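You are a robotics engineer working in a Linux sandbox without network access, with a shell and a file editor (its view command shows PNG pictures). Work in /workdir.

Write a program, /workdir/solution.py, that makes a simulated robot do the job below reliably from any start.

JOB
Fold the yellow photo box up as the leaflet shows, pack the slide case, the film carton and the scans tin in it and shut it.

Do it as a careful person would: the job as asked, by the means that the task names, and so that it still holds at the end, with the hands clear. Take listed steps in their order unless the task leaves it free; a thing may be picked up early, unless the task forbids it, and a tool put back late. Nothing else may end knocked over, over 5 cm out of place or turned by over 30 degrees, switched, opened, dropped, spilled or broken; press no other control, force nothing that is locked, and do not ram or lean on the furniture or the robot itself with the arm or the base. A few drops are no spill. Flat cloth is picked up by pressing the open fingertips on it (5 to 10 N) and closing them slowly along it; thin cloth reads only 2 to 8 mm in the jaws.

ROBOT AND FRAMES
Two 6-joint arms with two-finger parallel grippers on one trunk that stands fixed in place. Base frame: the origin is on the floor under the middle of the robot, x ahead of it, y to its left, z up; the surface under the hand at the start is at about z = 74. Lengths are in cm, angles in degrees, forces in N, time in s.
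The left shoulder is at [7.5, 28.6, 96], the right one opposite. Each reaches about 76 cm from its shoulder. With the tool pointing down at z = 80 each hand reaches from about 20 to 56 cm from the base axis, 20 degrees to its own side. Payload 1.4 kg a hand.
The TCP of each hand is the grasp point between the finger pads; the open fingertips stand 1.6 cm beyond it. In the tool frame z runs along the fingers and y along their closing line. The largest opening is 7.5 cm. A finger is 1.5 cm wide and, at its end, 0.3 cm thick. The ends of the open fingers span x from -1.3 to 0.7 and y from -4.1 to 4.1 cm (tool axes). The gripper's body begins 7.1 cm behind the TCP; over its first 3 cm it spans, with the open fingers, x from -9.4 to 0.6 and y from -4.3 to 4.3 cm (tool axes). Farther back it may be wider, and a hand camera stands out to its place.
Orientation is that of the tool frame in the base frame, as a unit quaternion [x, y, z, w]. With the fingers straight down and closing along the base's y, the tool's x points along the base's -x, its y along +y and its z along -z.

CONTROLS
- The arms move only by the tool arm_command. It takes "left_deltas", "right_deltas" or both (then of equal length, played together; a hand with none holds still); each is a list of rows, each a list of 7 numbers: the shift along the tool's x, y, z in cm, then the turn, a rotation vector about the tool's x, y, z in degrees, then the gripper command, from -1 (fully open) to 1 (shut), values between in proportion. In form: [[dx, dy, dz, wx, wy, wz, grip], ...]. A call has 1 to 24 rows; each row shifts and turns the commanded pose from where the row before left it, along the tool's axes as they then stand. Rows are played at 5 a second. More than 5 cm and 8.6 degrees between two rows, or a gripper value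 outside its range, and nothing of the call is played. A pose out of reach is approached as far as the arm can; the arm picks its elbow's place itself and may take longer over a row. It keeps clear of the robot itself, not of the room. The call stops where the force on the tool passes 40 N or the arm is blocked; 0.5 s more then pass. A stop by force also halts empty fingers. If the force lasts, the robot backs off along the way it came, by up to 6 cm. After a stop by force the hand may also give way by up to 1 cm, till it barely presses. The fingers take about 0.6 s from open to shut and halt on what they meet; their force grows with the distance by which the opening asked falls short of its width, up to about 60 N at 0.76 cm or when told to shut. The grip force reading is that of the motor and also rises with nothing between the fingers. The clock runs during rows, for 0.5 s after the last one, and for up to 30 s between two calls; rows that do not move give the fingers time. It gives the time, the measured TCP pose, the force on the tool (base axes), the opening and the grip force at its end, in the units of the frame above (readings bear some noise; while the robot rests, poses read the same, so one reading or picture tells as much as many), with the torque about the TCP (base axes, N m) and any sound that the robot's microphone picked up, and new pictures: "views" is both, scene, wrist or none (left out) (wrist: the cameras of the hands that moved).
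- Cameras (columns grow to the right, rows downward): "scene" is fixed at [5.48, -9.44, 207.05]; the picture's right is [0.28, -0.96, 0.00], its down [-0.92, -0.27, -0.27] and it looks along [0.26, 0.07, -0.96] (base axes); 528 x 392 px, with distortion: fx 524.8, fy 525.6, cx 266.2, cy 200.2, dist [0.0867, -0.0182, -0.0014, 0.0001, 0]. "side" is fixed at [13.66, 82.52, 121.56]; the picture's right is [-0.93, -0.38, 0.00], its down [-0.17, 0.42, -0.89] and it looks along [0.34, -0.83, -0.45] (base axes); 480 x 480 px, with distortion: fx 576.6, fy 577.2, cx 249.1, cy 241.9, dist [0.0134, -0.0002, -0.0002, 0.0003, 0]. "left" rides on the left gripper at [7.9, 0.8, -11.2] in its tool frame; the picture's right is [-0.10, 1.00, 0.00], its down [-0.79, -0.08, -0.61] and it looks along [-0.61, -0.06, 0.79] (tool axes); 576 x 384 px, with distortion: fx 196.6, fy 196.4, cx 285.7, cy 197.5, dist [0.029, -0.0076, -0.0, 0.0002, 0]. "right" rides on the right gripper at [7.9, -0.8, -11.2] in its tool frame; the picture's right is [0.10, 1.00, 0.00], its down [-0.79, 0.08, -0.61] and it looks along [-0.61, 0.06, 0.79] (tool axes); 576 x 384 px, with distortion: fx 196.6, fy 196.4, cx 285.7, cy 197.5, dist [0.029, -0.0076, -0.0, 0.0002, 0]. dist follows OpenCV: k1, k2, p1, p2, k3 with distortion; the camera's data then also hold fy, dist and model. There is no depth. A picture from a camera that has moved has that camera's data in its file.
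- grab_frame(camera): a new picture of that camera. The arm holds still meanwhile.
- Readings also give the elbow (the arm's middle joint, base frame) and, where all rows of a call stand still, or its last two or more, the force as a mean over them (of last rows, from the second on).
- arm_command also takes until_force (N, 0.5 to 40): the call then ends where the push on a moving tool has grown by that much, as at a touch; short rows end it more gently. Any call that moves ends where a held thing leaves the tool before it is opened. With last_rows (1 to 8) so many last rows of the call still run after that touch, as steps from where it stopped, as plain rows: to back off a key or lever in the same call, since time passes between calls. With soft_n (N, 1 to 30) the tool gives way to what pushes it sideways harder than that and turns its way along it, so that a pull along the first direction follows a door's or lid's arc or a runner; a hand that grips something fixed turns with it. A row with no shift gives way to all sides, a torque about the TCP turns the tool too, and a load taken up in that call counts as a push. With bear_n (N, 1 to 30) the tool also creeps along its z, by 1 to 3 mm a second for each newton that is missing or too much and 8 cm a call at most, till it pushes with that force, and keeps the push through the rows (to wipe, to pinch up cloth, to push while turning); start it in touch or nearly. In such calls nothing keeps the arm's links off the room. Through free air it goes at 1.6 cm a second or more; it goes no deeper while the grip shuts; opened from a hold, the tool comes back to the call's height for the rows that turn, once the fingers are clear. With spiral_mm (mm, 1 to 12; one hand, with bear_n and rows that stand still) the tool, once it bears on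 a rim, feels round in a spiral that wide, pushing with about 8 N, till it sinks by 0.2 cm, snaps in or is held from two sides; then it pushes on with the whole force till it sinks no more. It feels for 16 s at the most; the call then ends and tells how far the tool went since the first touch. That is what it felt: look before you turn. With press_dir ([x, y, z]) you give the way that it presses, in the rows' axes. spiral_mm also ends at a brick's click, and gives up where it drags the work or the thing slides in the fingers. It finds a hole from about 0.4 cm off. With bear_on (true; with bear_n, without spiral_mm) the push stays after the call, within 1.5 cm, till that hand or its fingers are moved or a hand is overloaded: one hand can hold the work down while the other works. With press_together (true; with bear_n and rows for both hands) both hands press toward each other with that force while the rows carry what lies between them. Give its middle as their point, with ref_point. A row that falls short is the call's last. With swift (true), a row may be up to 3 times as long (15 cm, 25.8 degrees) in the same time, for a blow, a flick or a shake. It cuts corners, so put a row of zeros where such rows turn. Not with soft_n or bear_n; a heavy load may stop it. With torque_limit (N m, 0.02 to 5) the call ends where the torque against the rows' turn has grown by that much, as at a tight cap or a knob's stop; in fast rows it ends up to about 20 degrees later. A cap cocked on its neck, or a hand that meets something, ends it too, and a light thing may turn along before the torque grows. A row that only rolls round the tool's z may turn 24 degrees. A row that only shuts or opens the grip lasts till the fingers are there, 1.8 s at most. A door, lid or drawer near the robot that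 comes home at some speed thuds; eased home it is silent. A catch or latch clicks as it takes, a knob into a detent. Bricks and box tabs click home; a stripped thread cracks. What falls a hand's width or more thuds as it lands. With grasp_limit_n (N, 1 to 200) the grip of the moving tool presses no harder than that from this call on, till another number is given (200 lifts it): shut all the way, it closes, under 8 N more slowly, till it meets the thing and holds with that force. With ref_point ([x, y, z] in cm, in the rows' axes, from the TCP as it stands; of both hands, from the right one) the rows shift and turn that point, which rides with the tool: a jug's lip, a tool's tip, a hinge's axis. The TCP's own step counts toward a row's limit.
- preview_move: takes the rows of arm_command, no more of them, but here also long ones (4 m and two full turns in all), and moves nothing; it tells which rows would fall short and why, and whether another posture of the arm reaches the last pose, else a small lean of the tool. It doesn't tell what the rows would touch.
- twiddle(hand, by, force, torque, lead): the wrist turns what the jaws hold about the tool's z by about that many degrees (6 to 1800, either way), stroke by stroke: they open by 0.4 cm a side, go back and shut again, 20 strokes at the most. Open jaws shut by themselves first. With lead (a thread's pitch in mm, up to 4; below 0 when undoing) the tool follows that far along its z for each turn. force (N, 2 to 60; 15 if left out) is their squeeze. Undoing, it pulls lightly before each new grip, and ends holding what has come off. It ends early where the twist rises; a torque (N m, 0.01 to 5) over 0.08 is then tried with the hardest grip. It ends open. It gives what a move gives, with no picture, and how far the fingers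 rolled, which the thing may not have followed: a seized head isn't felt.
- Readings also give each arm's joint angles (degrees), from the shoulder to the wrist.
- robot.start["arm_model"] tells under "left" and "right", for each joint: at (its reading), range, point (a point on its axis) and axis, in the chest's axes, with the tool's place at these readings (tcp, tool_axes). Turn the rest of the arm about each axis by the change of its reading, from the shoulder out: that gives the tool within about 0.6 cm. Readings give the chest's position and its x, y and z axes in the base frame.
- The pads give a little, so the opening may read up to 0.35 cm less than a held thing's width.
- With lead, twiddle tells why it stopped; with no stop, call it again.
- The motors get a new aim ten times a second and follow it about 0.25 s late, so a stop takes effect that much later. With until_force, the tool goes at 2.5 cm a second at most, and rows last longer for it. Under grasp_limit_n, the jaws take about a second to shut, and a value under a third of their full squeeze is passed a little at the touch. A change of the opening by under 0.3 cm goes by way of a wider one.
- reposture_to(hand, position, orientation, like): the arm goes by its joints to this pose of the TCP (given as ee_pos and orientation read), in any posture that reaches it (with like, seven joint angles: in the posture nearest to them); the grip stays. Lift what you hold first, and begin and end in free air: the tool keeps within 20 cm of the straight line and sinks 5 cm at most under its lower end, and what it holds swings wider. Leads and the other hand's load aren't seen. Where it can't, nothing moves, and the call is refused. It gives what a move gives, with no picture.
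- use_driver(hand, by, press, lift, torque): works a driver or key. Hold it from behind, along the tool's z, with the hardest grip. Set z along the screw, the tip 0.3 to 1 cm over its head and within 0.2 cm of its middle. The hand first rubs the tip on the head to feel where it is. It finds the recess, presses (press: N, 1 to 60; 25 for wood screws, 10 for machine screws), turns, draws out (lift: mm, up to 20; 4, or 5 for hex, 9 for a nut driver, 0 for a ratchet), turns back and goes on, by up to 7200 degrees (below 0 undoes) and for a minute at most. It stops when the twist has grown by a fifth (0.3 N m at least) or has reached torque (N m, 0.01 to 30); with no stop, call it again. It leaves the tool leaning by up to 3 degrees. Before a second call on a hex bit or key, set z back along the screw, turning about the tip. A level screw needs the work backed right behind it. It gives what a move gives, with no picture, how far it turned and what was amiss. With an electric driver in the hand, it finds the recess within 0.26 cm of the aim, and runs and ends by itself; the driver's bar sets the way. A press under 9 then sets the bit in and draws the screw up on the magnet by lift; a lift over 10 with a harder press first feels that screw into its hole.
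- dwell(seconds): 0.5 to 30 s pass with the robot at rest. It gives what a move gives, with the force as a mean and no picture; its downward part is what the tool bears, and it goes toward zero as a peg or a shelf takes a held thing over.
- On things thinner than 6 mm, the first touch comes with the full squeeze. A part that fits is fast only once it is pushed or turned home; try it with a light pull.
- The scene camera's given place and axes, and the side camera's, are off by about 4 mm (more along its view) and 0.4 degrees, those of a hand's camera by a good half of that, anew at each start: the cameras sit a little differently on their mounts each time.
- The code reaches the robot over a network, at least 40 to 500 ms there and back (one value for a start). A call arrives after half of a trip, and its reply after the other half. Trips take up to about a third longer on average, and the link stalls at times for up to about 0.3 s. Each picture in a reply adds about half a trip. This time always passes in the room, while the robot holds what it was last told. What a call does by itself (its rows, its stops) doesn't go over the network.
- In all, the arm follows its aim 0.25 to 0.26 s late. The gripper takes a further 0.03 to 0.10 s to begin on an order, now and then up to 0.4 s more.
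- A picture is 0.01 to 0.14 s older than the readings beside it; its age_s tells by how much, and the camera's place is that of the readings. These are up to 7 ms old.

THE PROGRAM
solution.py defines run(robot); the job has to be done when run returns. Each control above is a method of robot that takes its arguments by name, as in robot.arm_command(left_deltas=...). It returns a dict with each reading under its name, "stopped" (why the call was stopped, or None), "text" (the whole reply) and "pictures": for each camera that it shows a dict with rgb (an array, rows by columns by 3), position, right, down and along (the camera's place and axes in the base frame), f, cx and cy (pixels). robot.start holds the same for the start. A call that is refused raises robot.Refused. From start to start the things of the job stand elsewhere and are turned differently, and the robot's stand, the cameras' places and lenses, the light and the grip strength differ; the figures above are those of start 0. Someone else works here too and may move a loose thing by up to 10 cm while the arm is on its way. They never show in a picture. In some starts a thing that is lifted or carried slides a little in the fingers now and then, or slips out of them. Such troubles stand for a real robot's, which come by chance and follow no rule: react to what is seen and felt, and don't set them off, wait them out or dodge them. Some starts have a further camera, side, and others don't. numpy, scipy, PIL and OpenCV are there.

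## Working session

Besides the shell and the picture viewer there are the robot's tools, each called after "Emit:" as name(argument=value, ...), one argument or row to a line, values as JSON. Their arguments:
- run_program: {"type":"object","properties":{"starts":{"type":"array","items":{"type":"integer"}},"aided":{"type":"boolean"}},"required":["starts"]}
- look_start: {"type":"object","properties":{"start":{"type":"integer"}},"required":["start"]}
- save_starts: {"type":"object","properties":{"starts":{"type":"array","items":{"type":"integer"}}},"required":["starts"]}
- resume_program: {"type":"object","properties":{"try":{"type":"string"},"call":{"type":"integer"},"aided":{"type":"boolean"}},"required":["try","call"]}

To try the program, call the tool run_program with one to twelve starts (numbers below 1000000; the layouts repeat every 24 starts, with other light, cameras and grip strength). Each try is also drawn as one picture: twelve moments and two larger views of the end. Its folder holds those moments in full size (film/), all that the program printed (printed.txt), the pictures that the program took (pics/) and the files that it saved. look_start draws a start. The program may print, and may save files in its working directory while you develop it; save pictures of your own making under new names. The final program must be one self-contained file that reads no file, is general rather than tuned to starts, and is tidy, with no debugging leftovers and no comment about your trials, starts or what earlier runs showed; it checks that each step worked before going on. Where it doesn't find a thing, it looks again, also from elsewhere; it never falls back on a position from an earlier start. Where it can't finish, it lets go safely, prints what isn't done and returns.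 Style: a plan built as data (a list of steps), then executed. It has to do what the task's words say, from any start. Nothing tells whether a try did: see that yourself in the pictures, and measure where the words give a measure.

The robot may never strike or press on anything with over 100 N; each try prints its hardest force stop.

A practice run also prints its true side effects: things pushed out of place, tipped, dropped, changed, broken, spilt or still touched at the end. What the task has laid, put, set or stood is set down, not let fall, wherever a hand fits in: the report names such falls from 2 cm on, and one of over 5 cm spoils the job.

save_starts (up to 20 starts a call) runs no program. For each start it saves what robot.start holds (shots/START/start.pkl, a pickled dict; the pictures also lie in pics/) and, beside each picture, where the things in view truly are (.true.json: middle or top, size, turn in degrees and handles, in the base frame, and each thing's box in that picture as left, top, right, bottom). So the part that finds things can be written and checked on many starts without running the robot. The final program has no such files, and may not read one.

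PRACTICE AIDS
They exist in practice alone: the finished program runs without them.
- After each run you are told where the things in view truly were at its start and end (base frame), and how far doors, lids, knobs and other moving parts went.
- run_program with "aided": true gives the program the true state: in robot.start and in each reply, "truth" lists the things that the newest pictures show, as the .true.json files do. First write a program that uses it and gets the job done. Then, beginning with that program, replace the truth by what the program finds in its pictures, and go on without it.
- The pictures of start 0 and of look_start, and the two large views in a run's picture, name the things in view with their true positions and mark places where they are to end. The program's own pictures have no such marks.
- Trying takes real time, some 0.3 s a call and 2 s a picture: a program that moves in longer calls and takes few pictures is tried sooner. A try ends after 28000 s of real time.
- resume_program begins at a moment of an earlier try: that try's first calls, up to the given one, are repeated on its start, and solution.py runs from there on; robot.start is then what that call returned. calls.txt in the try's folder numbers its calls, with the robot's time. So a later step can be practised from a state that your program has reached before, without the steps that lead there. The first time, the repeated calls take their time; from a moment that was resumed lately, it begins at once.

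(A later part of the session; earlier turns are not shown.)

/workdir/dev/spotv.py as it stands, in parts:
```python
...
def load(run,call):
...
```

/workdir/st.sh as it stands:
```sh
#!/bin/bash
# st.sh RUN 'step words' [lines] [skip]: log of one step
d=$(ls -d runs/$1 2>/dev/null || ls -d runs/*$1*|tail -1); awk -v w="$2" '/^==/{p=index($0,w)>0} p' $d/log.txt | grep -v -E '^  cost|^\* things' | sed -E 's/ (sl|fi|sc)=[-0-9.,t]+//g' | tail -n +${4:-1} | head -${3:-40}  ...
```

```bash
cd /workdir && cat src/f_plan.py
```

```text
# ---------------------------------------------------------------- choosing how to stand the hands
DOWN = np.diag([-1.0, 1.0, -1.0])
INNER, MIDDLE, OUTER = -1, 0, 1
LEANS = np.arange(-36, 37, 9)
PARK = {hand: joints_for(hand, np.array([25, 43.0 * s, 97]), DOWN)[0] for hand, s in HANDS.items()}


class Room:
    """What the arms have to keep clear of; slack lets them come that much nearer."""

    def __init__(self, points, slack=0.0):
        self.tree, self.slack = cKDTree(points), slack

    def gap(self, spheres):
        near = self.tree.query(spheres, distance_upper_bound=9)[0] + self.slack
        body = slice(0, len(ARM_SHAPE))
        above = (spheres[..., body, 2] - RADII[body] - TABLE).min(-1)
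        return np.minimum(np.minimum((near - RADII).min(-1), above), np.minimum(trunk_gap(spheres) - 0.7, 5))


def strain(margin):
    """The cost of coming so near to a joint's limit."""
    return np.where(margin > 7, (np.maximum(16 - margin, 0) / 5) ** 2, np.inf)


def postures(hand, p, R, gaps, costs, room):
    """Of several ways through poses, those that the hand can take, the cheapest first: numbers, costs and spheres."""
    q, margin = joints_for(hand, p, R)
    cost = np.where((abs(np.diff(q, axis=1)) < 120).all((1, 2)), costs + strain(margin.min(1)), np.inf)
    fit = np.argsort(cost)[:min(np.isfinite(cost).sum(), 4000 // p.shape[1])]
    if not len(fit):
        return fit, cost[fit], None
    spheres = arm_spheres(hand, q[fit], gaps)
    clear = room.gap(spheres).min(1)
    cost = cost[fit] + np.where(clear > 0.5, np.maximum(2 - clear, 0) ** 2, np.inf)
    order = np.argsort(cost)[:np.isfinite(cost).sum()]
    return fit[order], cost[order], spheres[order]


def choose(p, R, gaps, costs, room, holds=None, hands=HANDS):
    """Picks a hand and one of several ways through poses; holds gives the other hand's postures to hold the card.

    Gives (cost, hand, which way, the working arm's spheres, which hold).
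    """
    best = (np.inf, None, None, None, None)
    for hand in hands:
        numbers, cost, spheres = postures(hand, p, R, gaps, costs, room)
        grips = None
        for k, i in enumerate(numbers[:14]):
            if cost[k] >= best[0]:
                break
            if holds is None:
                best = (cost[k], hand, i, spheres[k], None)
                break
            grips = grips or holds(OTHER[hand])
            way_in = joints_for(hand, p[i, 0] + 3 * Z, R[i, 0])[0] - np.outer([9, 20, 34], np.eye(6)[0])
            swept = np.vstack([spheres[k, ::-1 - len(gaps) // 9], arm_spheres(hand, way_in, gaps[0])])
            for first in range(0, min(len(grips[0]), 900), 100):
                if cost[k] + grips[1][first] >= best[0]:
                    break
                part = slice(first, first + 100)
                clear = arms_gap(grips[2][part, 0], swept)
                total = cost[k] + grips[1][part] + np.where(clear > 3, np.maximum(5 - clear, 0) ** 2 / 2, np.inf)
                if total.min() < best[0]:
                    best = (total.min(), hand, i, spheres[k], grips[0][first + total.argmin()])
    return best


class Holds:
    """Tool poses (box frame) that keep the box in place, and their costs.

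    With them go the opening, the panels touched, any push that is not straight down, and the way off the card.
    """

    def __init__(self, spots, R, contact, costs, gap=0.0, touched=(), push=None, away=Z):
        self.p, self.R = spots - R @ contact, R
        self.costs, self.gap, self.touched, self.push, self.away = costs, gap, touched, push, np.array(away)

    def poses(self, box, which=slice(None)):
        return box[0] + apply(box[1], self.p[which]), box[1] @ self.R[which]


FRONT = family('front wall') + ['left front ear', 'right front ear']


def tip_holds(spots):
    """The shut fingertips press on one of the spots (x, y, cost)."""
    tilts = np.vstack([[0, 0], grid([14, 26, 36], np.arange(0, 360, 45))])
    options = grid(np.arange(len(spots)), np.arange(len(tilts)), np.arange(0, 360, 30)).astype(int)
    spot, (tilt, way) = spots[options[:, 0]], tilts[options[:, 1]].T
    R = turn(np.c_[cosd(way), sind(way), 0 * way], tilt) @ turn(Z, options[:, 2]) @ DOWN
    slant = np.degrees(np.arccos(unit(R @ (TCP + TIP * Z)) @ -Z))
    costs, steep = spot[:, 2] + (slant / 22) ** 2 + (tilt / 35) ** 2, slant < 38
    return Holds(spot[steep] * [1, 1, 0] + CARD * Z, R[steep], TIP * Z, costs[steep])


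def ear_holds():
    """The slanting edges of the open fingers press on both back ears."""
    tilts = np.array([28.0, 33, 38])
    return Holds(np.array([0, 7.7, 5.4]), turn(X, -tilts) @ turn(Z, 90) @ DOWN, np.array([-3.1, 0, -0.5]),
                 ((tilts - 35) / 8) ** 2, OPEN, ['left back ear', 'right back ear'])


def rim_holds():
    """The shut fingertips lean on the top of the front wall, the wrist well out."""
    x, tilt, lean, twist = grid([-4, 0, 4], [32, 38], [-20, -10, 0, 10, 20], [0, 90, 180]).T
    R = turn(X, tilt) @ turn(Y, lean) @ DOWN @ turn(Z, twist)
    spots = np.outer(x, X) + [0, -7.2, WALL + CARD] + R @ (0.9 * X) * (twist == 90)[:, None]
    return Holds(spots, R, TIP * Z, (lean / 20) ** 2 + (x / 6) ** 2 + (twist != 90) / 2, 0.0, FRONT, [0, 4.5, -15])


def foremost(R):
    """The corner of the shut fingertips that lies farthest toward the lid, in the box's axes from the tips' middle."""
    corners = grid([-1.1, 0.6], [-0.3, 0.3], 0) @ R.T
    return corners[corners[:, 1].argmax()]


def stop_holds():
    """The shut fingertips stand against the outside of the front wall, below the way of the flap."""
    tilt, twist = grid([33, 40, 47], [0, 30, 50, 70]).T
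    R = turn(X, tilt) @ DOWN @ turn(Z, twist)
    spots = np.array([[0, -7.8, 4.6] - foremost(each) for each in R])
    return Holds(spots, R, TIP * Z, ((tilt - 37) / 12) ** 2 + ((twist - 60) / 60) ** 2, 0.0, FRONT, [0, 0.8, 0], [0, -0.75, 0.65])


class Stroke:
    """The work of one hand about a panel's hinge, while the other may take one of some holds.

    A way is (along, out, up, roll, gap, finger): the place of the inner or outer fingertip, or of
    the point between them, from the hinge; how far the wrist leans in over the hinge; the opening.
    A seventh number leans the hand along the hinge.
    A stance is (shift along the hinge, lean along it, extra roll, turn of the tool about its own z).
    Later lists angles that the card will take during the stroke; alone lists ways that follow when the other hand has let go.
    """

    def __init__(self, hinge, ways, stances, touched, holds=None, later=(), hands=HANDS, alone=()):
        panel = PANELS[hinge]
        self.origin, self.axes = panel.hinge * [1, 1, 0], np.column_stack([panel.axis, panel.out, Z])
        self.ways, self.stances, self.touched = np.array(ways, float), stances, touched
        self.holds, self.later, self.hands, self.alone = holds, later, hands, alone
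        self.costs = ((stances[:, :3] / [5, 22, 14]) ** 2).sum(1)
        self.costs -= self.costs.min()
        self.hand = self.stance = None
        self.press, self.lift = np.array([18.0, 21.0]), 0.0

    def poses(self, box, ways, stance=None):
        """Tool positions, orientations and the fingertip's places in the room."""
        shift, lean, roll, twist = np.moveaxis((self.stance if stance is None else stance)[..., None], -2, 0)
        ways = np.atleast_2d(ways)
        R = self.axes @ turn(X, ways[:, 3] + roll) @ turn(Y, lean + ways[:, 6:].sum(1)) @ DOWN
        tips = self.origin + (ways[:, :3] + shift[..., None] * X) @ self.axes.T
        p = tips - apply(R @ turn(Z, (twist + 90) % 180 - 90), TIP * Z + (ways[:, 4] * ways[:, 5] / 2)[:, None] * Y)
        return box[0] + apply(box[1], p), box[1] @ (R @ turn(Z, twist)), box[0] + apply(box[1], tips)

    def way_of(self, box, pose, gap, finger):
        """The way that the tool is at."""
        axes, R = box[1] @ self.axes, pose[1] @ turn(Z, -self.stance[3])
        tip = pose[0] + R @ turn(Z, (self.stance[3] + 90) % 180 - 90) @ [0, gap * finger / 2, TIP]
        tip = (tip - box[0] - box[1] @ self.origin) @ axes - self.stance[0] * X
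        closing = R[:, 1] @ axes
        return np.array([*tip, heading(closing[1:]) - self.stance[2], gap, finger])

    def adopt(self, box, hand, R):
        """Takes the orientation that a hand already has as the stance."""
        roll, lean, twist = Rotation.from_matrix((box[1] @ self.axes).T @ R @ DOWN).as_euler('XYZ', degrees=True)
        self.hand, self.stance = hand, np.array([0, lean, roll, -twist])

    def feet(self):
        """The points of the box frame that need the table under them."""
        low = self.ways[(self.ways[:, 2] < 0.5) & (self.ways[:, 3] < 5)]
        outer = low[:, :3] + np.outer(low[:, 4] + 0.7, Y)
        return np.vstack([0.85 * PANELS['base'].corners, 12 * Y, self.origin + outer @ self.axes.T])

    def stance_costs(self, box):
        """The cost of each stance; where ways follow alone, the right hand has to reach those too."""
        if not len(self.alone):
            return self.costs
        return self.costs + strain(joints_for('right', *self.poses(box, self.alone, self.stances)[:2])[1].min(-1))

    def rough_costs(self, places):
        """How hard the stroke is with the box at each of many places, by the joints' limits and the trunk alone."""
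        box, plain = frame(places[:, None, None]), self.stances[:, 0] == abs(self.stances[:, 0]).min()
        p, R, _ = self.poses(box, self.ways[np.unique(np.linspace(0, len(self.ways) - 1, 4).round().astype(int))], self.stances[plain])
        bulk = p[..., None, :] + np.array([[8.6, 0, -12.1], [-8.6, 0, -9], [-4.4, 0, -18]]) @ transposed(R)
        best, by_trunk = np.full(len(places), np.inf), ((bulk[..., 0] < 21) & (bulk[..., 2] < 91)).any(-1)
        for hand in self.hands:
            cost = (strain(np.where(by_trunk, 0, joints_for(hand, p, R)[1]).min(2)) + self.stance_costs(box)[..., plain]).min(1)
            if self.holds and self.holds.touched:
                margin = joints_for(OTHER[hand], *self.holds.poses(box))[1][:, 0]
                cost += (strain(margin) + self.holds.costs).min(1)
            best = np.minimum(best, cost)
        return best


# ---------------------------------------------------------------- the ways of the fingers
def polar(radius, angle, outside=0.0):
    """(out, up) of a point on a panel folded to this angle, or so far outside its middle plane."""
    return np.array([radius * cosd(angle) + outside * sind(angle), CARD / 2 + radius * sind(angle) - outside * cosd(angle)])


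def pinch_ways(width, angle, roll, most=135):
    """The inner fingertip bears on the card inside the crease; the outer pad takes the panel's edge up.

    Gives the ways from the open set-down to the full roll, the panel's angle at the end, and the
    opening that keeps it from being folded farther than most.
    """
    foot = np.clip(width * cosd(angle) + 0.8 - OPEN, max(-0.8 - angle / 13, -3.2), -0.8)
    level = min(angle / 6 - 4, 0)
    rolls = np.linspace(level, roll, 5)
    rise = (width * sind(angle - level) + foot * sind(level) - foot * sind(rolls)) / width
    ahead = np.interp(np.degrees(np.arcsin(np.clip(rise, -1, 1))), [0, 32, 50], [0, 32, 90])
    gaps = np.r_[min(width * cosd(angle) + 1.2 - foot, OPEN), width * cosd(ahead) - foot * cosd(rolls)]
    shut = max(width * cosd(most - 45) - foot * cosd(45), 0.5)
    ways = [[0, foot, CARD, r, max(gap, shut), INNER] for r, gap in zip([level, *rolls], gaps)]
    return np.array(ways), min(roll + ahead[-1], most), shut


def sprung_back(angle):
    """Where a crease comes to rest after it was folded this far."""
    return max(0.58 * angle - 8, 0.4 * angle)


def fold_stroke(name, enough):
    first, last = (pinch_ways(span(name), angle, 45)[0] for angle in (0, min(enough, 50)))
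    ways = np.vstack([first[0] + [0, 0, 7, 0, 0, 0], first[[0, 3, 5]], last[[0, 3, 5]]])
    return Stroke(name, ways, grid([-1.5, 0, 1.5], LEANS, [0], [0, 180]), family(name))


def tuck_stroke(name, upright=82):
    """The outer pad takes the ear round by its far end, nearly onto the side wall, and lets it back."""
    side = PANELS[name].parent
    end = PANELS[name].out @ PANELS[side].axis
    path = [(4.9, 1.2, 1.5), (4.8, 3.0, 1.5), (4.0, 4.1, 1.6), (2.2, 4.4, 1.8), (0.3, 4.3, 1.8), (-1.7, 3.8, 1.9),
            (-3.2, 2.4, 2.1), (-3.6, 0.6, 2.3), (-2.8, 3.0, 2.4), (0.4, 4.2, 3.0), (1.4, 4.2, 7)]
    ways = ([[end * 12.2, polar(5.2, upright)[0] + 3.0, height, -6, 6.5, OUTER] for height in (7.5, 1.5)] +
            [[end * (7.33 + beyond), *polar(height, upright, -inward), -6, 4.5, OUTER] for beyond, inward, height in path])
    spots = np.c_[grid([-4.5, 0, 4.5], [2, 5, 10]), np.tile([0, 0, 0.8], 3)] * [1, -PANELS[name].out[1], 1]
    return Stroke(side, ways, grid([0], [-14, 0, 14], [-6, 0], 90 - 90 * end + np.arange(-30, 31, 15)), [name, side], tip_holds(spots))


def nudge_stroke(side):
    """The outer pad nudges a side wall upright."""
    ways = [[0, out, up, -4, 5.5, OUTER] for out, up in ((3.7, 8), (3.7, 3.9), (-0.1, 3.9), (2, 4.2), (2, 8))]
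    spots = np.c_[grid([-4.5, 0, 4.5], [-4, 0, 4, 10]), np.tile([0, 0, 0, 0.5], 3)]
    return Stroke(side, ways, grid([-3, 0, 3], LEANS, [-8, 0], [0, 180]), family(side), tip_holds(spots))


def front_ways(states):
    """The inner fingertip hooks the inner wall near its edge and takes the three front panels through states.

    A state gives their angles, the fingertip's distance from the inner wall's crease, the roll and the opening.
    Gives the ways and the pushes that the creases need along them.
    """
    ways, pushes = [], []
    for wall, top, inner, touch, roll, gap in states:
        angle = wall + top + inner
        edge = polar(5.32, wall) + polar(0.67, wall + top) + polar(5.09, angle) - 2 * polar(0, 0)
        lying = max(angle, 105 + roll)
        ways.append([0, *(edge + polar(touch - 5.09, lying, np.interp(angle, [130, 200], [0.45, 0.15])) - polar(0, 0)), roll, gap, INNER])
        pushes.append([0, -2.5 * sind(lying), 2.5 * min(cosd(lying), 0)])
    return np.array(ways), np.array(pushes)


RAISING = [(0, 1, 21, 3.6, -42, 0), (2, 5, 32, 3.6, -42, 0), (8, 9, 40, 3.6, -42, 0), (21, 11, 43, 3.6, -42, 0),
           (45, 11, 44, 3.6, -40, 0), (68, 11, 44, 3.6, -35, 0), (82, 12, 46, 3.6, -30, 0)]
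ROLLING = [(48, 2, 24, 3.4, -35, 6), (68, 9, 38, 3.5, -32, 6), (86, 12, 46, 3.6, -26, 6), (90, 17, 66, 3.6, -17, 6),
           (90, 22, 92, 3.6, -8, 5.4)]
DRAGGING = np.array([[0, out, up, roll, gap, INNER]
                     for out, up, roll, gap in ((-3.5, 4.2, -5, 4.2), (-3.5, 3.1, 0, 3.7), (-3.0, 2.2, 0, 3.2), (-2.2, 1.7, 0, 2.4))])
RESUMING = np.array([[0, out, up, roll, gap, OUTER] for out, up, roll, gap in (
    (7, 6, -35, OPEN), (4.5, 2.6, -35, OPEN), (2.4, 2.8, -35, OPEN), (0.2, 3.3, -33, OPEN), (0.3, 3.6, -18, 5.8))])
# With the front wall in the jaws the hand leans along it, until the gripper's rail bears on the wall top.
TAMPING = np.array([[0, -0.33, up, 0, 0.9, MIDDLE, lean] for up, lean in ((1.7, 0), (1.7, -21), (1.6, -25))])
RAIL = np.array([-12.2, 0, 3.9])    # from the fingertips
FRONT_STANCES = grid([-1.5, 0, 1.5], LEANS, [-8, 0, 8], [0, 180])


def raise_stroke():
    before = [[0, 13.0, height, -42, 0, INNER] for height in (6, 0.8)]
    spots = np.c_[grid([-4.5, 0, 4.5], [0, 4]), [0.4, 0.6, 0, 0.2, 0.4, 0.6]]
    return Stroke('front wall', np.vstack([before, front_ways(RAISING)[0]]), FRONT_STANCES, family('front wall'), tip_holds(spots))


def roll_stroke():
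    ways = front_ways(ROLLING)[0]
    before = ways[0] + [[0, 2.5, 3, 0, 0, 0], [0, 2, 0, 0, 0, 0]]
    ways = np.pad(np.vstack([before, ways, DRAGGING[0]]), [(0, 0), (0, 1)])
    return Stroke('front wall', ways, grid([5.3], [0], [0], [180]), FRONT, ear_holds(), hands=['right'], alone=TAMPING[[0, 2]])


def tamp_stroke():
    ways = np.vstack([[0, 0, 9, 0, 4, MIDDLE, 0], TAMPING[0] + [0, 0, 0, 0, 2.5, 0, 0], TAMPING[2]])
    return Stroke('front wall', ways, grid([5.3], [0], [0], [180]), FRONT, hands=['right'])


def lid_point(wall, lid, along, outside):
    """(out, up) from the back wall's hinge of a point so far along the lid."""
    return polar(WALL, wall) + polar(along, wall + lid, outside) - polar(0, 0)


LIFTING = [(0, 0, -33), (22, 1, -10), (44, 2, 12), (64, 3, 27), (80, 5, 30), (93, 6, 31)]


def lift_stroke():
    """The jaws hold the left wing while the back wall and the lid go through states (wall, lid, roll)."""
    ways = np.array([[-7.9, *(lid_point(wall, lid, 6.8, -3.0) + TIP * np.array([sind(roll), -cosd(roll)])), roll, 3.5, MIDDLE]
                     for wall, lid, roll in LIFTING])
    later = [{'back wall': wall, 'lid': lid} for wall, lid, _ in LIFTING[3:]]
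    return Stroke('back wall', np.vstack([ways[0] + [0, 3.5, 5.5, 0, 0, 0], ways]), grid([0], [0], [-6, 0, 6], [87]),
                  family('back wall'), rim_holds(), later)


def lid_ways(states, reach=None):
    """The shut fingertips push the lid from behind through states (wall, lid); gives the ways and the pushes.

    With a reach they go straight down, so far ahead of the back wall.
    """
    ways = [[0, *(lid_point(wall, lid, (reach + 0.45) / sind(lid) if reach else 5.5, CARD / 2) + [0.4, -0.3]), -38, 0, MIDDLE] for wall, lid in states]
    pushes = [[0, -(1.5 + lid / 30) * sind(wall + lid) - 1.5 * (lid < 45), (1.5 + lid / 30) * cosd(wall + lid)] for wall, lid in states]
    return np.array(ways), np.array(pushes)


SHUTTING = [(50, 5), (70, 15), (88, 27), (90, 38), (90, 47), (90, 55)]


def shut_ways(wall, lid):
    """The fingertips come in behind the card and push until the lid is ajar; gives the ways and the pushes.

    A lid that is bent already would bring its wings down on the back ears, so then the back wall itself is pushed first.
    """
    if lid < 30:
        behind = [lid_point(wall, lid, 14.25, 0) + polar(along, 52, 3) for along in (4, -6)]
        ways, pushes = lid_ways(SHUTTING)
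    else:
        behind = [(9, 11), polar(4.8, wall, 2.5)]
        spots = [polar(4.4, angle, 0.6) for angle in (wall, 74, 92)] + [lid_point(90, 55, along, 0.1) + [0.4, -0.3] for along in (0.6, 2.2, 4, 5.5)]
        ways, pushes = [[0, *spot, -38, 0, MIDDLE] for spot in spots], np.tile([0, -3, 0], (len(spots), 1))
    return np.vstack([[[0, *spot, -38, 0, MIDDLE] for spot in behind], ways]), np.vstack([np.zeros((2, 3)), pushes])


def shut_stroke(wall=37, lid=0):
    ways = np.vstack([shut_ways(wall, lid)[0][[0, 1, 2, 5]], lid_ways([(90, 65), (90, 90)])[0]])
    later = [{'back wall': wall, 'lid': lid} for wall, lid in ((88, 27), (90, 50), (90, 65))]
    return Stroke('back wall', ways, grid([-1.5, 0, 1.5], [-16, -8, 0, 8, 16], [-5, 0, 5], [270]), family('back wall'), stop_holds(), later)


def press_stroke():
    way = lid_ways([(90, 90)])[0][0]
    return Stroke('back wall', [way + [0, 0, 6, 0, 0, 0], way], grid([0], [-16, 0, 16], [5, 20, 38], [270]), PANELS)


def pack_stroke():
    """The right hand reaches down into each quarter of the box."""
    ways = [[x, y - 7.65, up, 0, 5, MIDDLE] for x, y, up in ((-3.3, -2.5, 1), (3.3, 2.5, 1), (3.3, 2.5, 8))]
    return Stroke('back wall', ways, grid([0], [-20, -10, 0, 10], [-20, -10, 0, 10], [0, 90, 180, 270]), PANELS, hands=['right'])


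def carry_stroke(side, angle):
    """The jaws take a raised side wall."""
    out, up = polar(3.0, angle)
    ways = [[0, out, height, np.clip(angle - 90, -8, 0), 4.5, MIDDLE] for height in (7.5, up)]
    return Stroke(side, ways, grid([-4, 0, 4], LEANS, [-8, 0, 8], [0, 180]), family(side))


def grasps(thing):
    """Tool poses in the thing's frame that hold it between the pads, how far each would turn it on shutting, and costs."""
    askew = [0] if thing.round else np.array([-1, 0, 1]) * (OPEN - thing.size[1]) * 7
    yaw, skew, tilt = grid(np.arange(0, 360, 30 if thing.round else 180), askew, np.arange(-48, 49, 8)).T
    R = turn(Z, yaw) @ turn(Y, tilt) @ DOWN
    lowest = np.minimum(R @ [0.7, 0, TIP], R @ [-1.3, 0, TIP])[:, 2]
    p = np.c_[(R @ [0.3, 0, -1.0])[:, :2], max(thing.size[2] - 2.1, 0.5) - lowest]
    return p, R, skew, (tilt / 28) ** 2 + 2.0 * (skew != 0)


def jaw_room(p, R, points):
    """How far the jaws may be open on their way down to each tool pose, with none of the points under or between them."""
    x, y, z = np.moveaxis((np.vstack([points, points - 2.5 * Z]) - p[..., None, :]) @ R, -1, 0)
    back = TIP + 0.3 - z
    beside = (back > 0) & (back < 8.5) & (x < 1.1) & (x > -1.7 - 1.1 * back)
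    return np.where(beside, 2 * (abs(y) - 0.6 - 0.15 * back), OPEN).min(-1, initial=OPEN)
```

```bash
cd /workdir && cat > dev/stops.py <<'EOF'
import pickle,sys,re
for run in sys.argv[1:]:
    rec=pickle.load(open(f'runs/{run}/rec.pkl','rb'))
    for i,((name,kw),rep) in enumerate(rec):
        if isinstance(rep,dict) and rep.get('stopped') and 'until_force' not in kw:
            print(run,i,name,str(rep['stopped'])[:200], [round(x) for x in rep['left_contact_force']],[round(x) for x in rep['right_contact_force']])
EOF
python3 dev/stops.py 049_start30 049_start57; grep -n -i 'stop' runs/049_start30/calls.txt | head; cat runs/049_start30/printed.txt | tail; ls runs/049_start30
```

```text
049_start30 175 arm_command stopped in row 23 (right hand): the force on the tool passed its limit at 109 N (the readings are from after the stop) (forearm on the other arm); the commanded pose is now the measured one [-2, 1, 0] [-3, 0, 15]
049_start30 186 arm_command stopped in row 24 (right hand): the force on the tool passed its limit at 89 N (the readings are from after the stop) (forearm on the other arm); the commanded pose is now the measured one [0, 1, 1] [-4, -2, 14]
049_start30 197 arm_command stopped in row 24 (right hand): the force on the tool passed its limit at 85 N (the readings are from after the stop) (forearm on the other arm); the commanded pose is now the measured one [0, 0, 0] [-5, -3, 13]
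049_start30 208 arm_command stopped in row 23 (right hand): the force on the tool passed its limit at 123 N (the readings are from after the stop) (forearm on the other arm); the commanded pose is now the measured one [-10, 4, -1] [-3, 0, 14]
049_start30 219 arm_command stopped in row 23 (right hand): the force on the tool passed its limit at 99 N (the readings are from after the stop) (forearm on the other arm); the commanded pose is now the measured one [0, 1, 0] [-3, -2, 12]
049_start30 230 arm_command stopped in row 23 (right hand): the arm was blocked (forearm on the other arm); the commanded pose is now the measured one [5, -3, 1] [0, -4, 2]
049_start30 344 arm_command stopped in row 14 (left hand): the force on the tool passed its limit at 41 N (the readings are from after the stop); the commanded pose is now the measured one [0, 0, 2] [0, 0, 0]
049_start30 373 arm_command stopped in row 4 (left hand): the force on the tool passed its limit at 40 N (the readings are from after the stop); the commanded pose is now the measured one [0, 2, 4] [-1, 0, 0]
049_start57 84 arm_command stopped in row 8 (left hand): the force on the tool passed its limit at 40 N (the readings are from after the stop); the commanded pose is now the measured one [-4, 2, 10] [0, 0, 1]
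049_start57 213 arm_command stopped in row 6 (right hand): the force on the tool passed its limit at 58 N (the readings are from after the stop); the commanded pose is now the measured one [1, 1, 5] [-3, -2, 1]
049_start57 251 arm_command stopped in row 5 (right hand): the force on the tool passed its limit at 47 N (the readings are from after the stop); the commanded pose is now the measured one [0, 1, -1] [-3, 2, 16]
049_start57 253 arm_command stopped in row 7 (right hand): the force on the tool passed its limit at 44 N (the readings are from after the stop); the commanded pose is now the measured one [0, 1, -1] [-2, 1, 16]
049_start57 254 arm_command stopped in row 6 (right hand): the force on the tool passed its limit at 47 N (the readings are from after the stop); the commanded pose is now the measured one [-1, 1, 0] [-2, 0, 16]
049_start57 256 arm_command stopped in row 4 (right hand): the force on the tool passed its limit at 54 N (the readings are from after the stop); the commanded pose is now the measured one [0, 0, 0] [-2, 2, 15]
049_start57 258 arm_command stopped in row 9 (right hand): the force on the tool passed its limit at 42 N (the readings are from after the stop); the commanded pose is now the measured one [0, 0, 1] [-2, 0, 12]
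049_start57 259 arm_command stopped in row 7 (right hand): the force on the tool passed its limit at 48 N (the readings are from after the stop); the commanded pose is now the measured one [1, 0, 2] [-1, 0, 13]
049_start57 261 arm_command stopped in row 3 (right hand): the force on the tool passed its limit at 62 N (the readings are from after the stop); the commanded pose is now the measured one [-1, 0, 0] [-2, -2, 14]
049_start57 263 arm_command stopped in row 8 (right hand): the force on the tool passed its limit at 44 N (the readings are from after the stop); the commanded pose is now the measured one [-1, -1, 1] [-1, 0, 14]
049_start57 264 arm_command stopped in row 5 (right hand): the force on the tool passed its limit at 55 N (the readings are from after the stop); the commanded pose is now the measured one [0, 0, 0] [-1, -1, 12]
049_start57 265 arm_command stopped in row 6 (right hand): the force on the tool passed its limit at 40 N (the readings are from after the stop); the commanded pose is now the measured one [-1, 0, 2] [4, 0, 16]
The box is folded, packed and shut.
calls.txt
film
film.png
log.txt
pics
printed.txt
prior_10.pkl
prior_100.pkl
prior_107.pkl
prior_115.pkl
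prior_119.pkl
prior_125.pkl
prior_131.pkl
prior_140.pkl
prior_145.pkl
prior_148.pkl
prior_153.pkl
prior_162.pkl
prior_167.pkl
prior_18.pkl
prior_181.pkl
prior_193.pkl
prior_205.pkl
prior_217.pkl
prior_229.pkl
prior_241.pkl
prior_246.pkl
prior_251.pkl
prior_259.pkl
prior_26.pkl
prior_264.pkl
prior_273.pkl
prior_278.pkl
prior_287.pkl
prior_298.pkl
prior_306.pkl
prior_312.pkl
prior_333.pkl
prior_339.pkl
prior_34.pkl
prior_345.pkl
prior_353.pkl
prior_361.pkl
prior_365.pkl
prior_373.pkl
prior_380.pkl
prior_386.pkl
prior_393.pkl
prior_397.pkl
prior_403.pkl
prior_409.pkl
prior_415.pkl
prior_422.pkl
prior_427.pkl
prior_43.pkl
prior_431.pkl
prior_437.pkl
prior_450.pkl
prior_462.pkl
prior_476.pkl
prior_493.pkl
prior_526.pkl
prior_532.pkl
prior_541.pkl
prior_543.pkl
prior_545.pkl
prior_547.pkl
prior_6.pkl
prior_61.pkl
prior_66.pkl
prior_69.pkl
prior_75.pkl
prior_81.pkl
prior_87.pkl
prior_93.pkl
rec.pkl
solution.py
state_116_lift_the_edge_of_the_inner_wall.pkl
state_132_turn_the_left_back_ear_in.pkl
state_145_turn_the_right_back_ear_in.pkl
state_153_turn_the_left_front_ear_in.pkl
state_167_turn_the_right_front_ear_in.pkl
state_264_fold_the_front_wall_up.pkl
state_278_set_the_left_side_upright.pkl
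state_289_set_the_right_side_upright.pkl
state_300_roll_the_inner_wall_over_the_ears.pkl
state_330_fold_the_left_wing_up.pkl
state_362_fold_the_right_wing_up.pkl
state_394_fold_the_flap_up.pkl
state_416_fold_the_back_wall_up.pkl
state_44_fold_the_left_side_up.pkl
state_450_pack_the_slide_case.pkl
state_467_pack_the_film_carton.pkl
state_483_pack_the_scans_tin.pkl
state_523_shut_the_lid.pkl
state_7_fold_the_right_side_up.pkl
view_1.pkl
view_10.pkl
view_100.pkl
view_107.pkl
view_115.pkl
view_119.pkl
view_125.pkl
view_131.pkl
view_140.pkl
view_145.pkl
view_148.pkl
view_153.pkl
view_162.pkl
view_167.pkl
view_18.pkl
view_181.pkl
view_182.pkl
view_193.pkl
view_194.pkl
view_2.pkl
view_205.pkl
view_206.pkl
view_217.pkl
view_218.pkl
view_229.pkl
view_230.pkl
view_241.pkl
view_242.pkl
view_243.pkl
view_246.pkl
view_251.pkl
view_259.pkl
view_26.pkl
view_264.pkl
view_273.pkl
view_278.pkl
view_287.pkl
view_298.pkl
view_306.pkl
view_312.pkl
view_330.pkl
view_333.pkl
view_339.pkl
view_34.pkl
view_345.pkl
view_353.pkl
view_361.pkl
view_365.pkl
view_373.pkl
view_380.pkl
view_386.pkl
view_393.pkl
view_397.pkl
view_403.pkl
view_409.pkl
view_415.pkl
view_419.pkl
view_422.pkl
view_427.pkl
view_43.pkl
view_431.pkl
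view_437.pkl
view_450.pkl
view_451.pkl
view_456.pkl
view_46.pkl
view_462.pkl
view_467.pkl
view_468.pkl
view_471.pkl
view_476.pkl
view_483.pkl
view_484.pkl
view_487.pkl
view_49.pkl
view_493.pkl
view_5.pkl
view_523.pkl
view_526.pkl
view_532.pkl
view_541.pkl
view_543.pkl
view_545.pkl
view_547.pkl
view_554.pkl
view_562.pkl
view_58.pkl
view_6.pkl
view_61.pkl
view_66.pkl
view_69.pkl
view_7.pkl
view_75.pkl
view_81.pkl
view_87.pkl
view_93.pkl
```

```bash
cd /workdir && cat src/b_arm.py; W=200 ./st.sh 049_start30 'right front ear' 34
```

```text
# ---------------------------------------------------------------- the arms
HANDS = {'left': 1, 'right': -1}
OTHER = {'left': 'right', 'right': 'left'}
JOINT_RANGE = np.array([[-148, 173], [-88, 118], [2, 175], [-88, 88], [2, 178], [-118, 118.0]])
STIFFNESS = np.array([200, 380, 290, 14, 11, 9.0])      # N m per radian
TCP = np.array([4.4, 0, 16.63])                         # from the wrist, tool axes
TIP = 1.6                                               # fingertips beyond the TCP
OPEN = 7.5
UPPER_ARM, FOREARM, WRIST = 26.4, np.array([-6, 0, 24.5]), 7.4


def chain(hand, q):
    """Points, axes and link frames of the six joints."""
    s = HANDS[hand]
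    p = np.broadcast_to(np.array([6, 30.0 * s, 96]), q.shape[:-1] + (3,))
    R = np.eye(3)
    points, axes, frames = [], [], []
    links = ((-s * Z, 2 * X), (Y, UPPER_ARM * Z), (Y, FOREARM), (Y, WRIST * Z), (-s * X, 0 * X), (-s * Z, TCP))
    for i, (axis, link) in enumerate(links):
        R = R @ turn(axis, q[..., i] - 90 * (i == 4))
        points.append(p)
        axes.append(R @ axis)
        frames.append(R)
        p = p + R @ link
    return np.stack(points + [p], -2), np.stack(axes, -2), frames


def tool_pose(hand, q):
    points, _, frames = chain(hand, q)
    return points[..., 6, :], frames[5]


def joints_for(hand, p, R):
    """Joint angles for tool poses, and how many degrees they keep from the limits."""
    s = HANDS[hand]
    wrist = p - R @ TCP - [6, 30 * s, 96]
    yaw = heading(wrist)
    M = turn(Z, -yaw) @ R
    pitch = np.degrees(np.arctan2(M[..., 0, 2], M[..., 2, 2])) % 360
    r = norm(wrist[..., :2]) - 2 - WRIST * sind(pitch)
    z = wrist[..., 2] - WRIST * cosd(pitch)
    fore = norm(FOREARM)
    k = (r * r + z * z - UPPER_ARM ** 2 - fore ** 2) / (2 * UPPER_ARM * fore)
    bend = np.degrees(np.arccos(np.clip(k, -1, 1)))
    shoulder = np.degrees(np.arctan2(r, z) - np.arctan2(fore * sind(bend), UPPER_ARM + fore * cosd(bend)))
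    elbow = bend + np.degrees(np.arctan2(-FOREARM[0], FOREARM[2]))
    q = np.stack([-s * yaw, shoulder, elbow, pitch - shoulder - elbow,
                  90 + s * np.degrees(np.arcsin(np.clip(M[..., 1, 2], -1, 1))),
                  -s * np.degrees(np.arctan2(M[..., 1, 0], M[..., 1, 1]))], -1)
    margin = np.minimum(q - JOINT_RANGE[:, 0], JOINT_RANGE[:, 1] - q).min(-1)
    return q, np.minimum(margin, bend - 12 - 100 * np.maximum(k - 1, 0))


def spheres_along(rods, spacing):
    """Rows of (link, x, y, z, radius) that fill the given rods."""
    return np.array([[link, *centre, radius] for link, a, b, radius in rods
                     for centre in np.linspace(a, b, int(norm(np.subtract(a, b)) / spacing) + 2)])


# Links: 0 forearm, 1 wrist, 2 gripper body and camera.
ARM_SHAPE = spheres_along([
    (0, (-3, 0, -22), (0, 0, -2), 3.7), (0, (0.6, -1.8, 0.7), (0.6, 1.8, 0.7), 3.2),
    (1, (-7.5, 0, 0.8), (-3, 0, 0.4), 2.8), (1, (-7.3, 0, -2.3), (1.4, 0, -2.9), 2.8),
    (2, (-4.4, 0, -18.1), (-4.4, 0, -12), 2.9), (2, (-8.6, -3.9, -8.5), (-8.6, 3.9, -8.5), 1.1),
    (2, (-0.6, -4.0, -8.0), (-0.6, 4.0, -8.0), 1.1), (2, (-5.9, -3.7, -8.4), (-3.3, -3.7, -8.4), 1.1),
    (2, (-5.9, 3.7, -8.4), (-3.3, 3.7, -8.4), 1.1), (2, (2, 0, -12.2), (6, 0, -12.2), 0.9),
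    (2, (8.6, -0.5, -12.1), (8.6, 0.5, -12.1), 1.7)], 3.0)
# One finger, from its pad's face outward.
FINGER_SHAPE = spheres_along([
    (2, (0.2, 0.25, 1.3), (0.4, 2.3, -6.4), 0.3), (2, (-0.6, 0.25, 1.2), (-9.3, 2.3, -6.2), 0.3),
    (2, (-2.5, 0.3, -0.5), (-9.2, 0.3, -6.2), 0.3), (2, (0.4, 0.3, -1), (0.4, 0.3, -6.4), 0.3)], 1.4)
RADII = np.r_[ARM_SHAPE[:, 4], FINGER_SHAPE[:, 4], FINGER_SHAPE[:, 4]]


def arm_spheres(hand, q, gap):
    """Centres of the spheres that stand for the arm; RADII gives their sizes."""
    points, _, frames = chain(hand, q)
    parts = []
    for link, (point, frame) in enumerate(((3, 2), (4, 3), (6, 5))):
        parts.append(points[..., point, None, :] + ARM_SHAPE[ARM_SHAPE[:, 0] == link, 1:4] @ transposed(frames[frame]))
    finger = FINGER_SHAPE[:, 1:4] + np.asarray(gap)[..., None, None] / 2 * Y
    for mirror in (1, -1):
        parts.append(points[..., 6, None, :] + (finger * [1, mirror, 1]) @ transposed(frames[5]))
    return np.concatenate(parts, -2)


def trunk_gap(spheres):
    """Clearance between an arm and the robot's own cross beam."""
    out = np.stack([spheres[..., 0] - 16.2, abs(spheres[..., 1]) - 43.7, abs(spheres[..., 2] - 82.7) - 3.7], -1)
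    return (norm(np.maximum(out, 0)) + np.minimum(out.max(-1), 0) - RADII).min(-1)


def arms_gap(many, other):
    """Clearance of each arm posture in many from all the postures in other."""
    a, b = many.reshape(-1, 3).astype(np.float32), other.reshape(-1, 3).astype(np.float32)
    radii = np.tile(RADII, len(b) // len(RADII)).astype(np.float32)
    gaps = np.concatenate([(cdist(part, b) - radii).min(1) for part in np.array_split(a, len(a) // 4000 + 1)])
    return (gaps.reshape(many.shape[:-1]) - RADII).min(-1)


== turn the right front ear in call 167 t=386 LS=75 RS=71 LFE=97 RFE=-11 LBE=96 RBE=86 IW=21
168 l [-0.0 4.8 8.3] F[0 1 -0] g0.0 
172 r [-4.5 10.2 7.5] F[-4 -6 -1] g0.0 
173 r [-4.8 9.6 0.6] F[-3 -5 7] g0.0 
174 r [-4.9 9.5 0.3] F[-4 0 19] g0.0 
  stance left [  0. -14.   0.  15.] right
175 REFUSED reposture_to it found no way there; nothing moved
176 l a2.2 I[4.0 11.9] r-7 F[-1 -2 -0] g0.0 !left hand out of reach, approached as far as the arm can: row 22 (row 22: the arm would meet the other arm; sh 
* RECOVER ['the left arm cannot get there']
177 r [-4.7 9.7 0.7] F[-1 2 11] g0.0 !right hand out of reach, approached as far as the arm can: row 1 (row 1: the arm would meet the other arm; sho 
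178 r [-4.7 9.7 0.7] F[-2 -1 10] g0.0 !right hand out of reach, approached as far as the arm can: row 1 (row 1: the arm would meet the other arm; sho 
181 look scene moved [0.2 0.2 1.6] err [-0.9 0.1 0.6] 469 IW:15>14(21) LS:72>77(76) LFE:99>104(97) RBE:85>79(86) LS=76 B=36.2,8.4,7
184 r [-4.7 10.0 7.1] F[2 4 1] g0.0 
185 r [-4.8 9.8 0.6] F[-0 3 10] g0.0 
186 r [-4.9 9.7 0.4] F[-3 1 18] g0.0 
  stance left [  0. -14.   0.  30.] right
187 REFUSED reposture_to it found no way there; nothing moved
188 l a4.7 I[4.0 10.1] r-7 F[-1 0 1] g0.0 !left hand out of reach, approached as far as the arm can: row 24 (row 24: the arm would meet the other arm; sh B=36.3,8.4,7
* RECOVER ['the left arm cannot get there']
189 r [-4.8 9.8 0.7] F[-3 2 12] g0.0 !right hand out of reach, approached as far as the arm can: row 1 (row 1: the arm would meet the other arm; sho 
190 r [-4.8 9.8 0.7] F[-1 1 10] g0.0 !right hand out of reach, approached as far as the arm can: row 1 (row 1: the arm would meet the other arm; sho 
193 look scene moved [0.2 -0.2 0.3] err [-1.0 0.1 -0.1] 469 IW:14>14(21) LFE:104>107(97) LBE:92>91(96) RBE:79>77(86) B=36.5,8.2,8
196 r [-4.7 10.1 7.4] F[0 2 1] g0.0 
197 r [-4.8 9.7 0.6] F[0 3 9] g0.0 
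198 r [-4.8 9.7 0.3] F[-3 2 19] g0.0 
  stance left [  0. -14.   0.  30.] right
199 REFUSED reposture_to it found no way there; nothing moved
200 l a4.6 I[3.8 10.0] r-7 F[0 0 0] g0.0 !left hand out of reach, approached as far as the arm can: row 23 (row 23: the arm would meet the other arm; sh 
* RECOVER ['the left arm cannot get there']
201 r [-4.8 9.8 0.7] F[-1 -0 6] g0.0 !right hand out of reach, approached as far as the arm can: row 1 (row 1: the arm would meet the other arm; sho 
202 r [-4.8 9.8 0.8] F[1 3 4] g0.0 !right hand out of reach, approached as far as the arm can: row 1 (row 1: the arm would meet the other arm; sho 
205 look scene moved [0.2 -0.4 0.5] err [-1.0 -0.0 0.4] 470 IW:14>15(21) LFE:107>107(97) LBE:91>90(96) RBE:77>77(86) B=36.7,7.9,8
208 r [-4.5 10.3 7.5] F[-2 -3 0] g0.0 
209 r [-4.8 9.9 0.6] F[-1 -2 7] g0.0 
```

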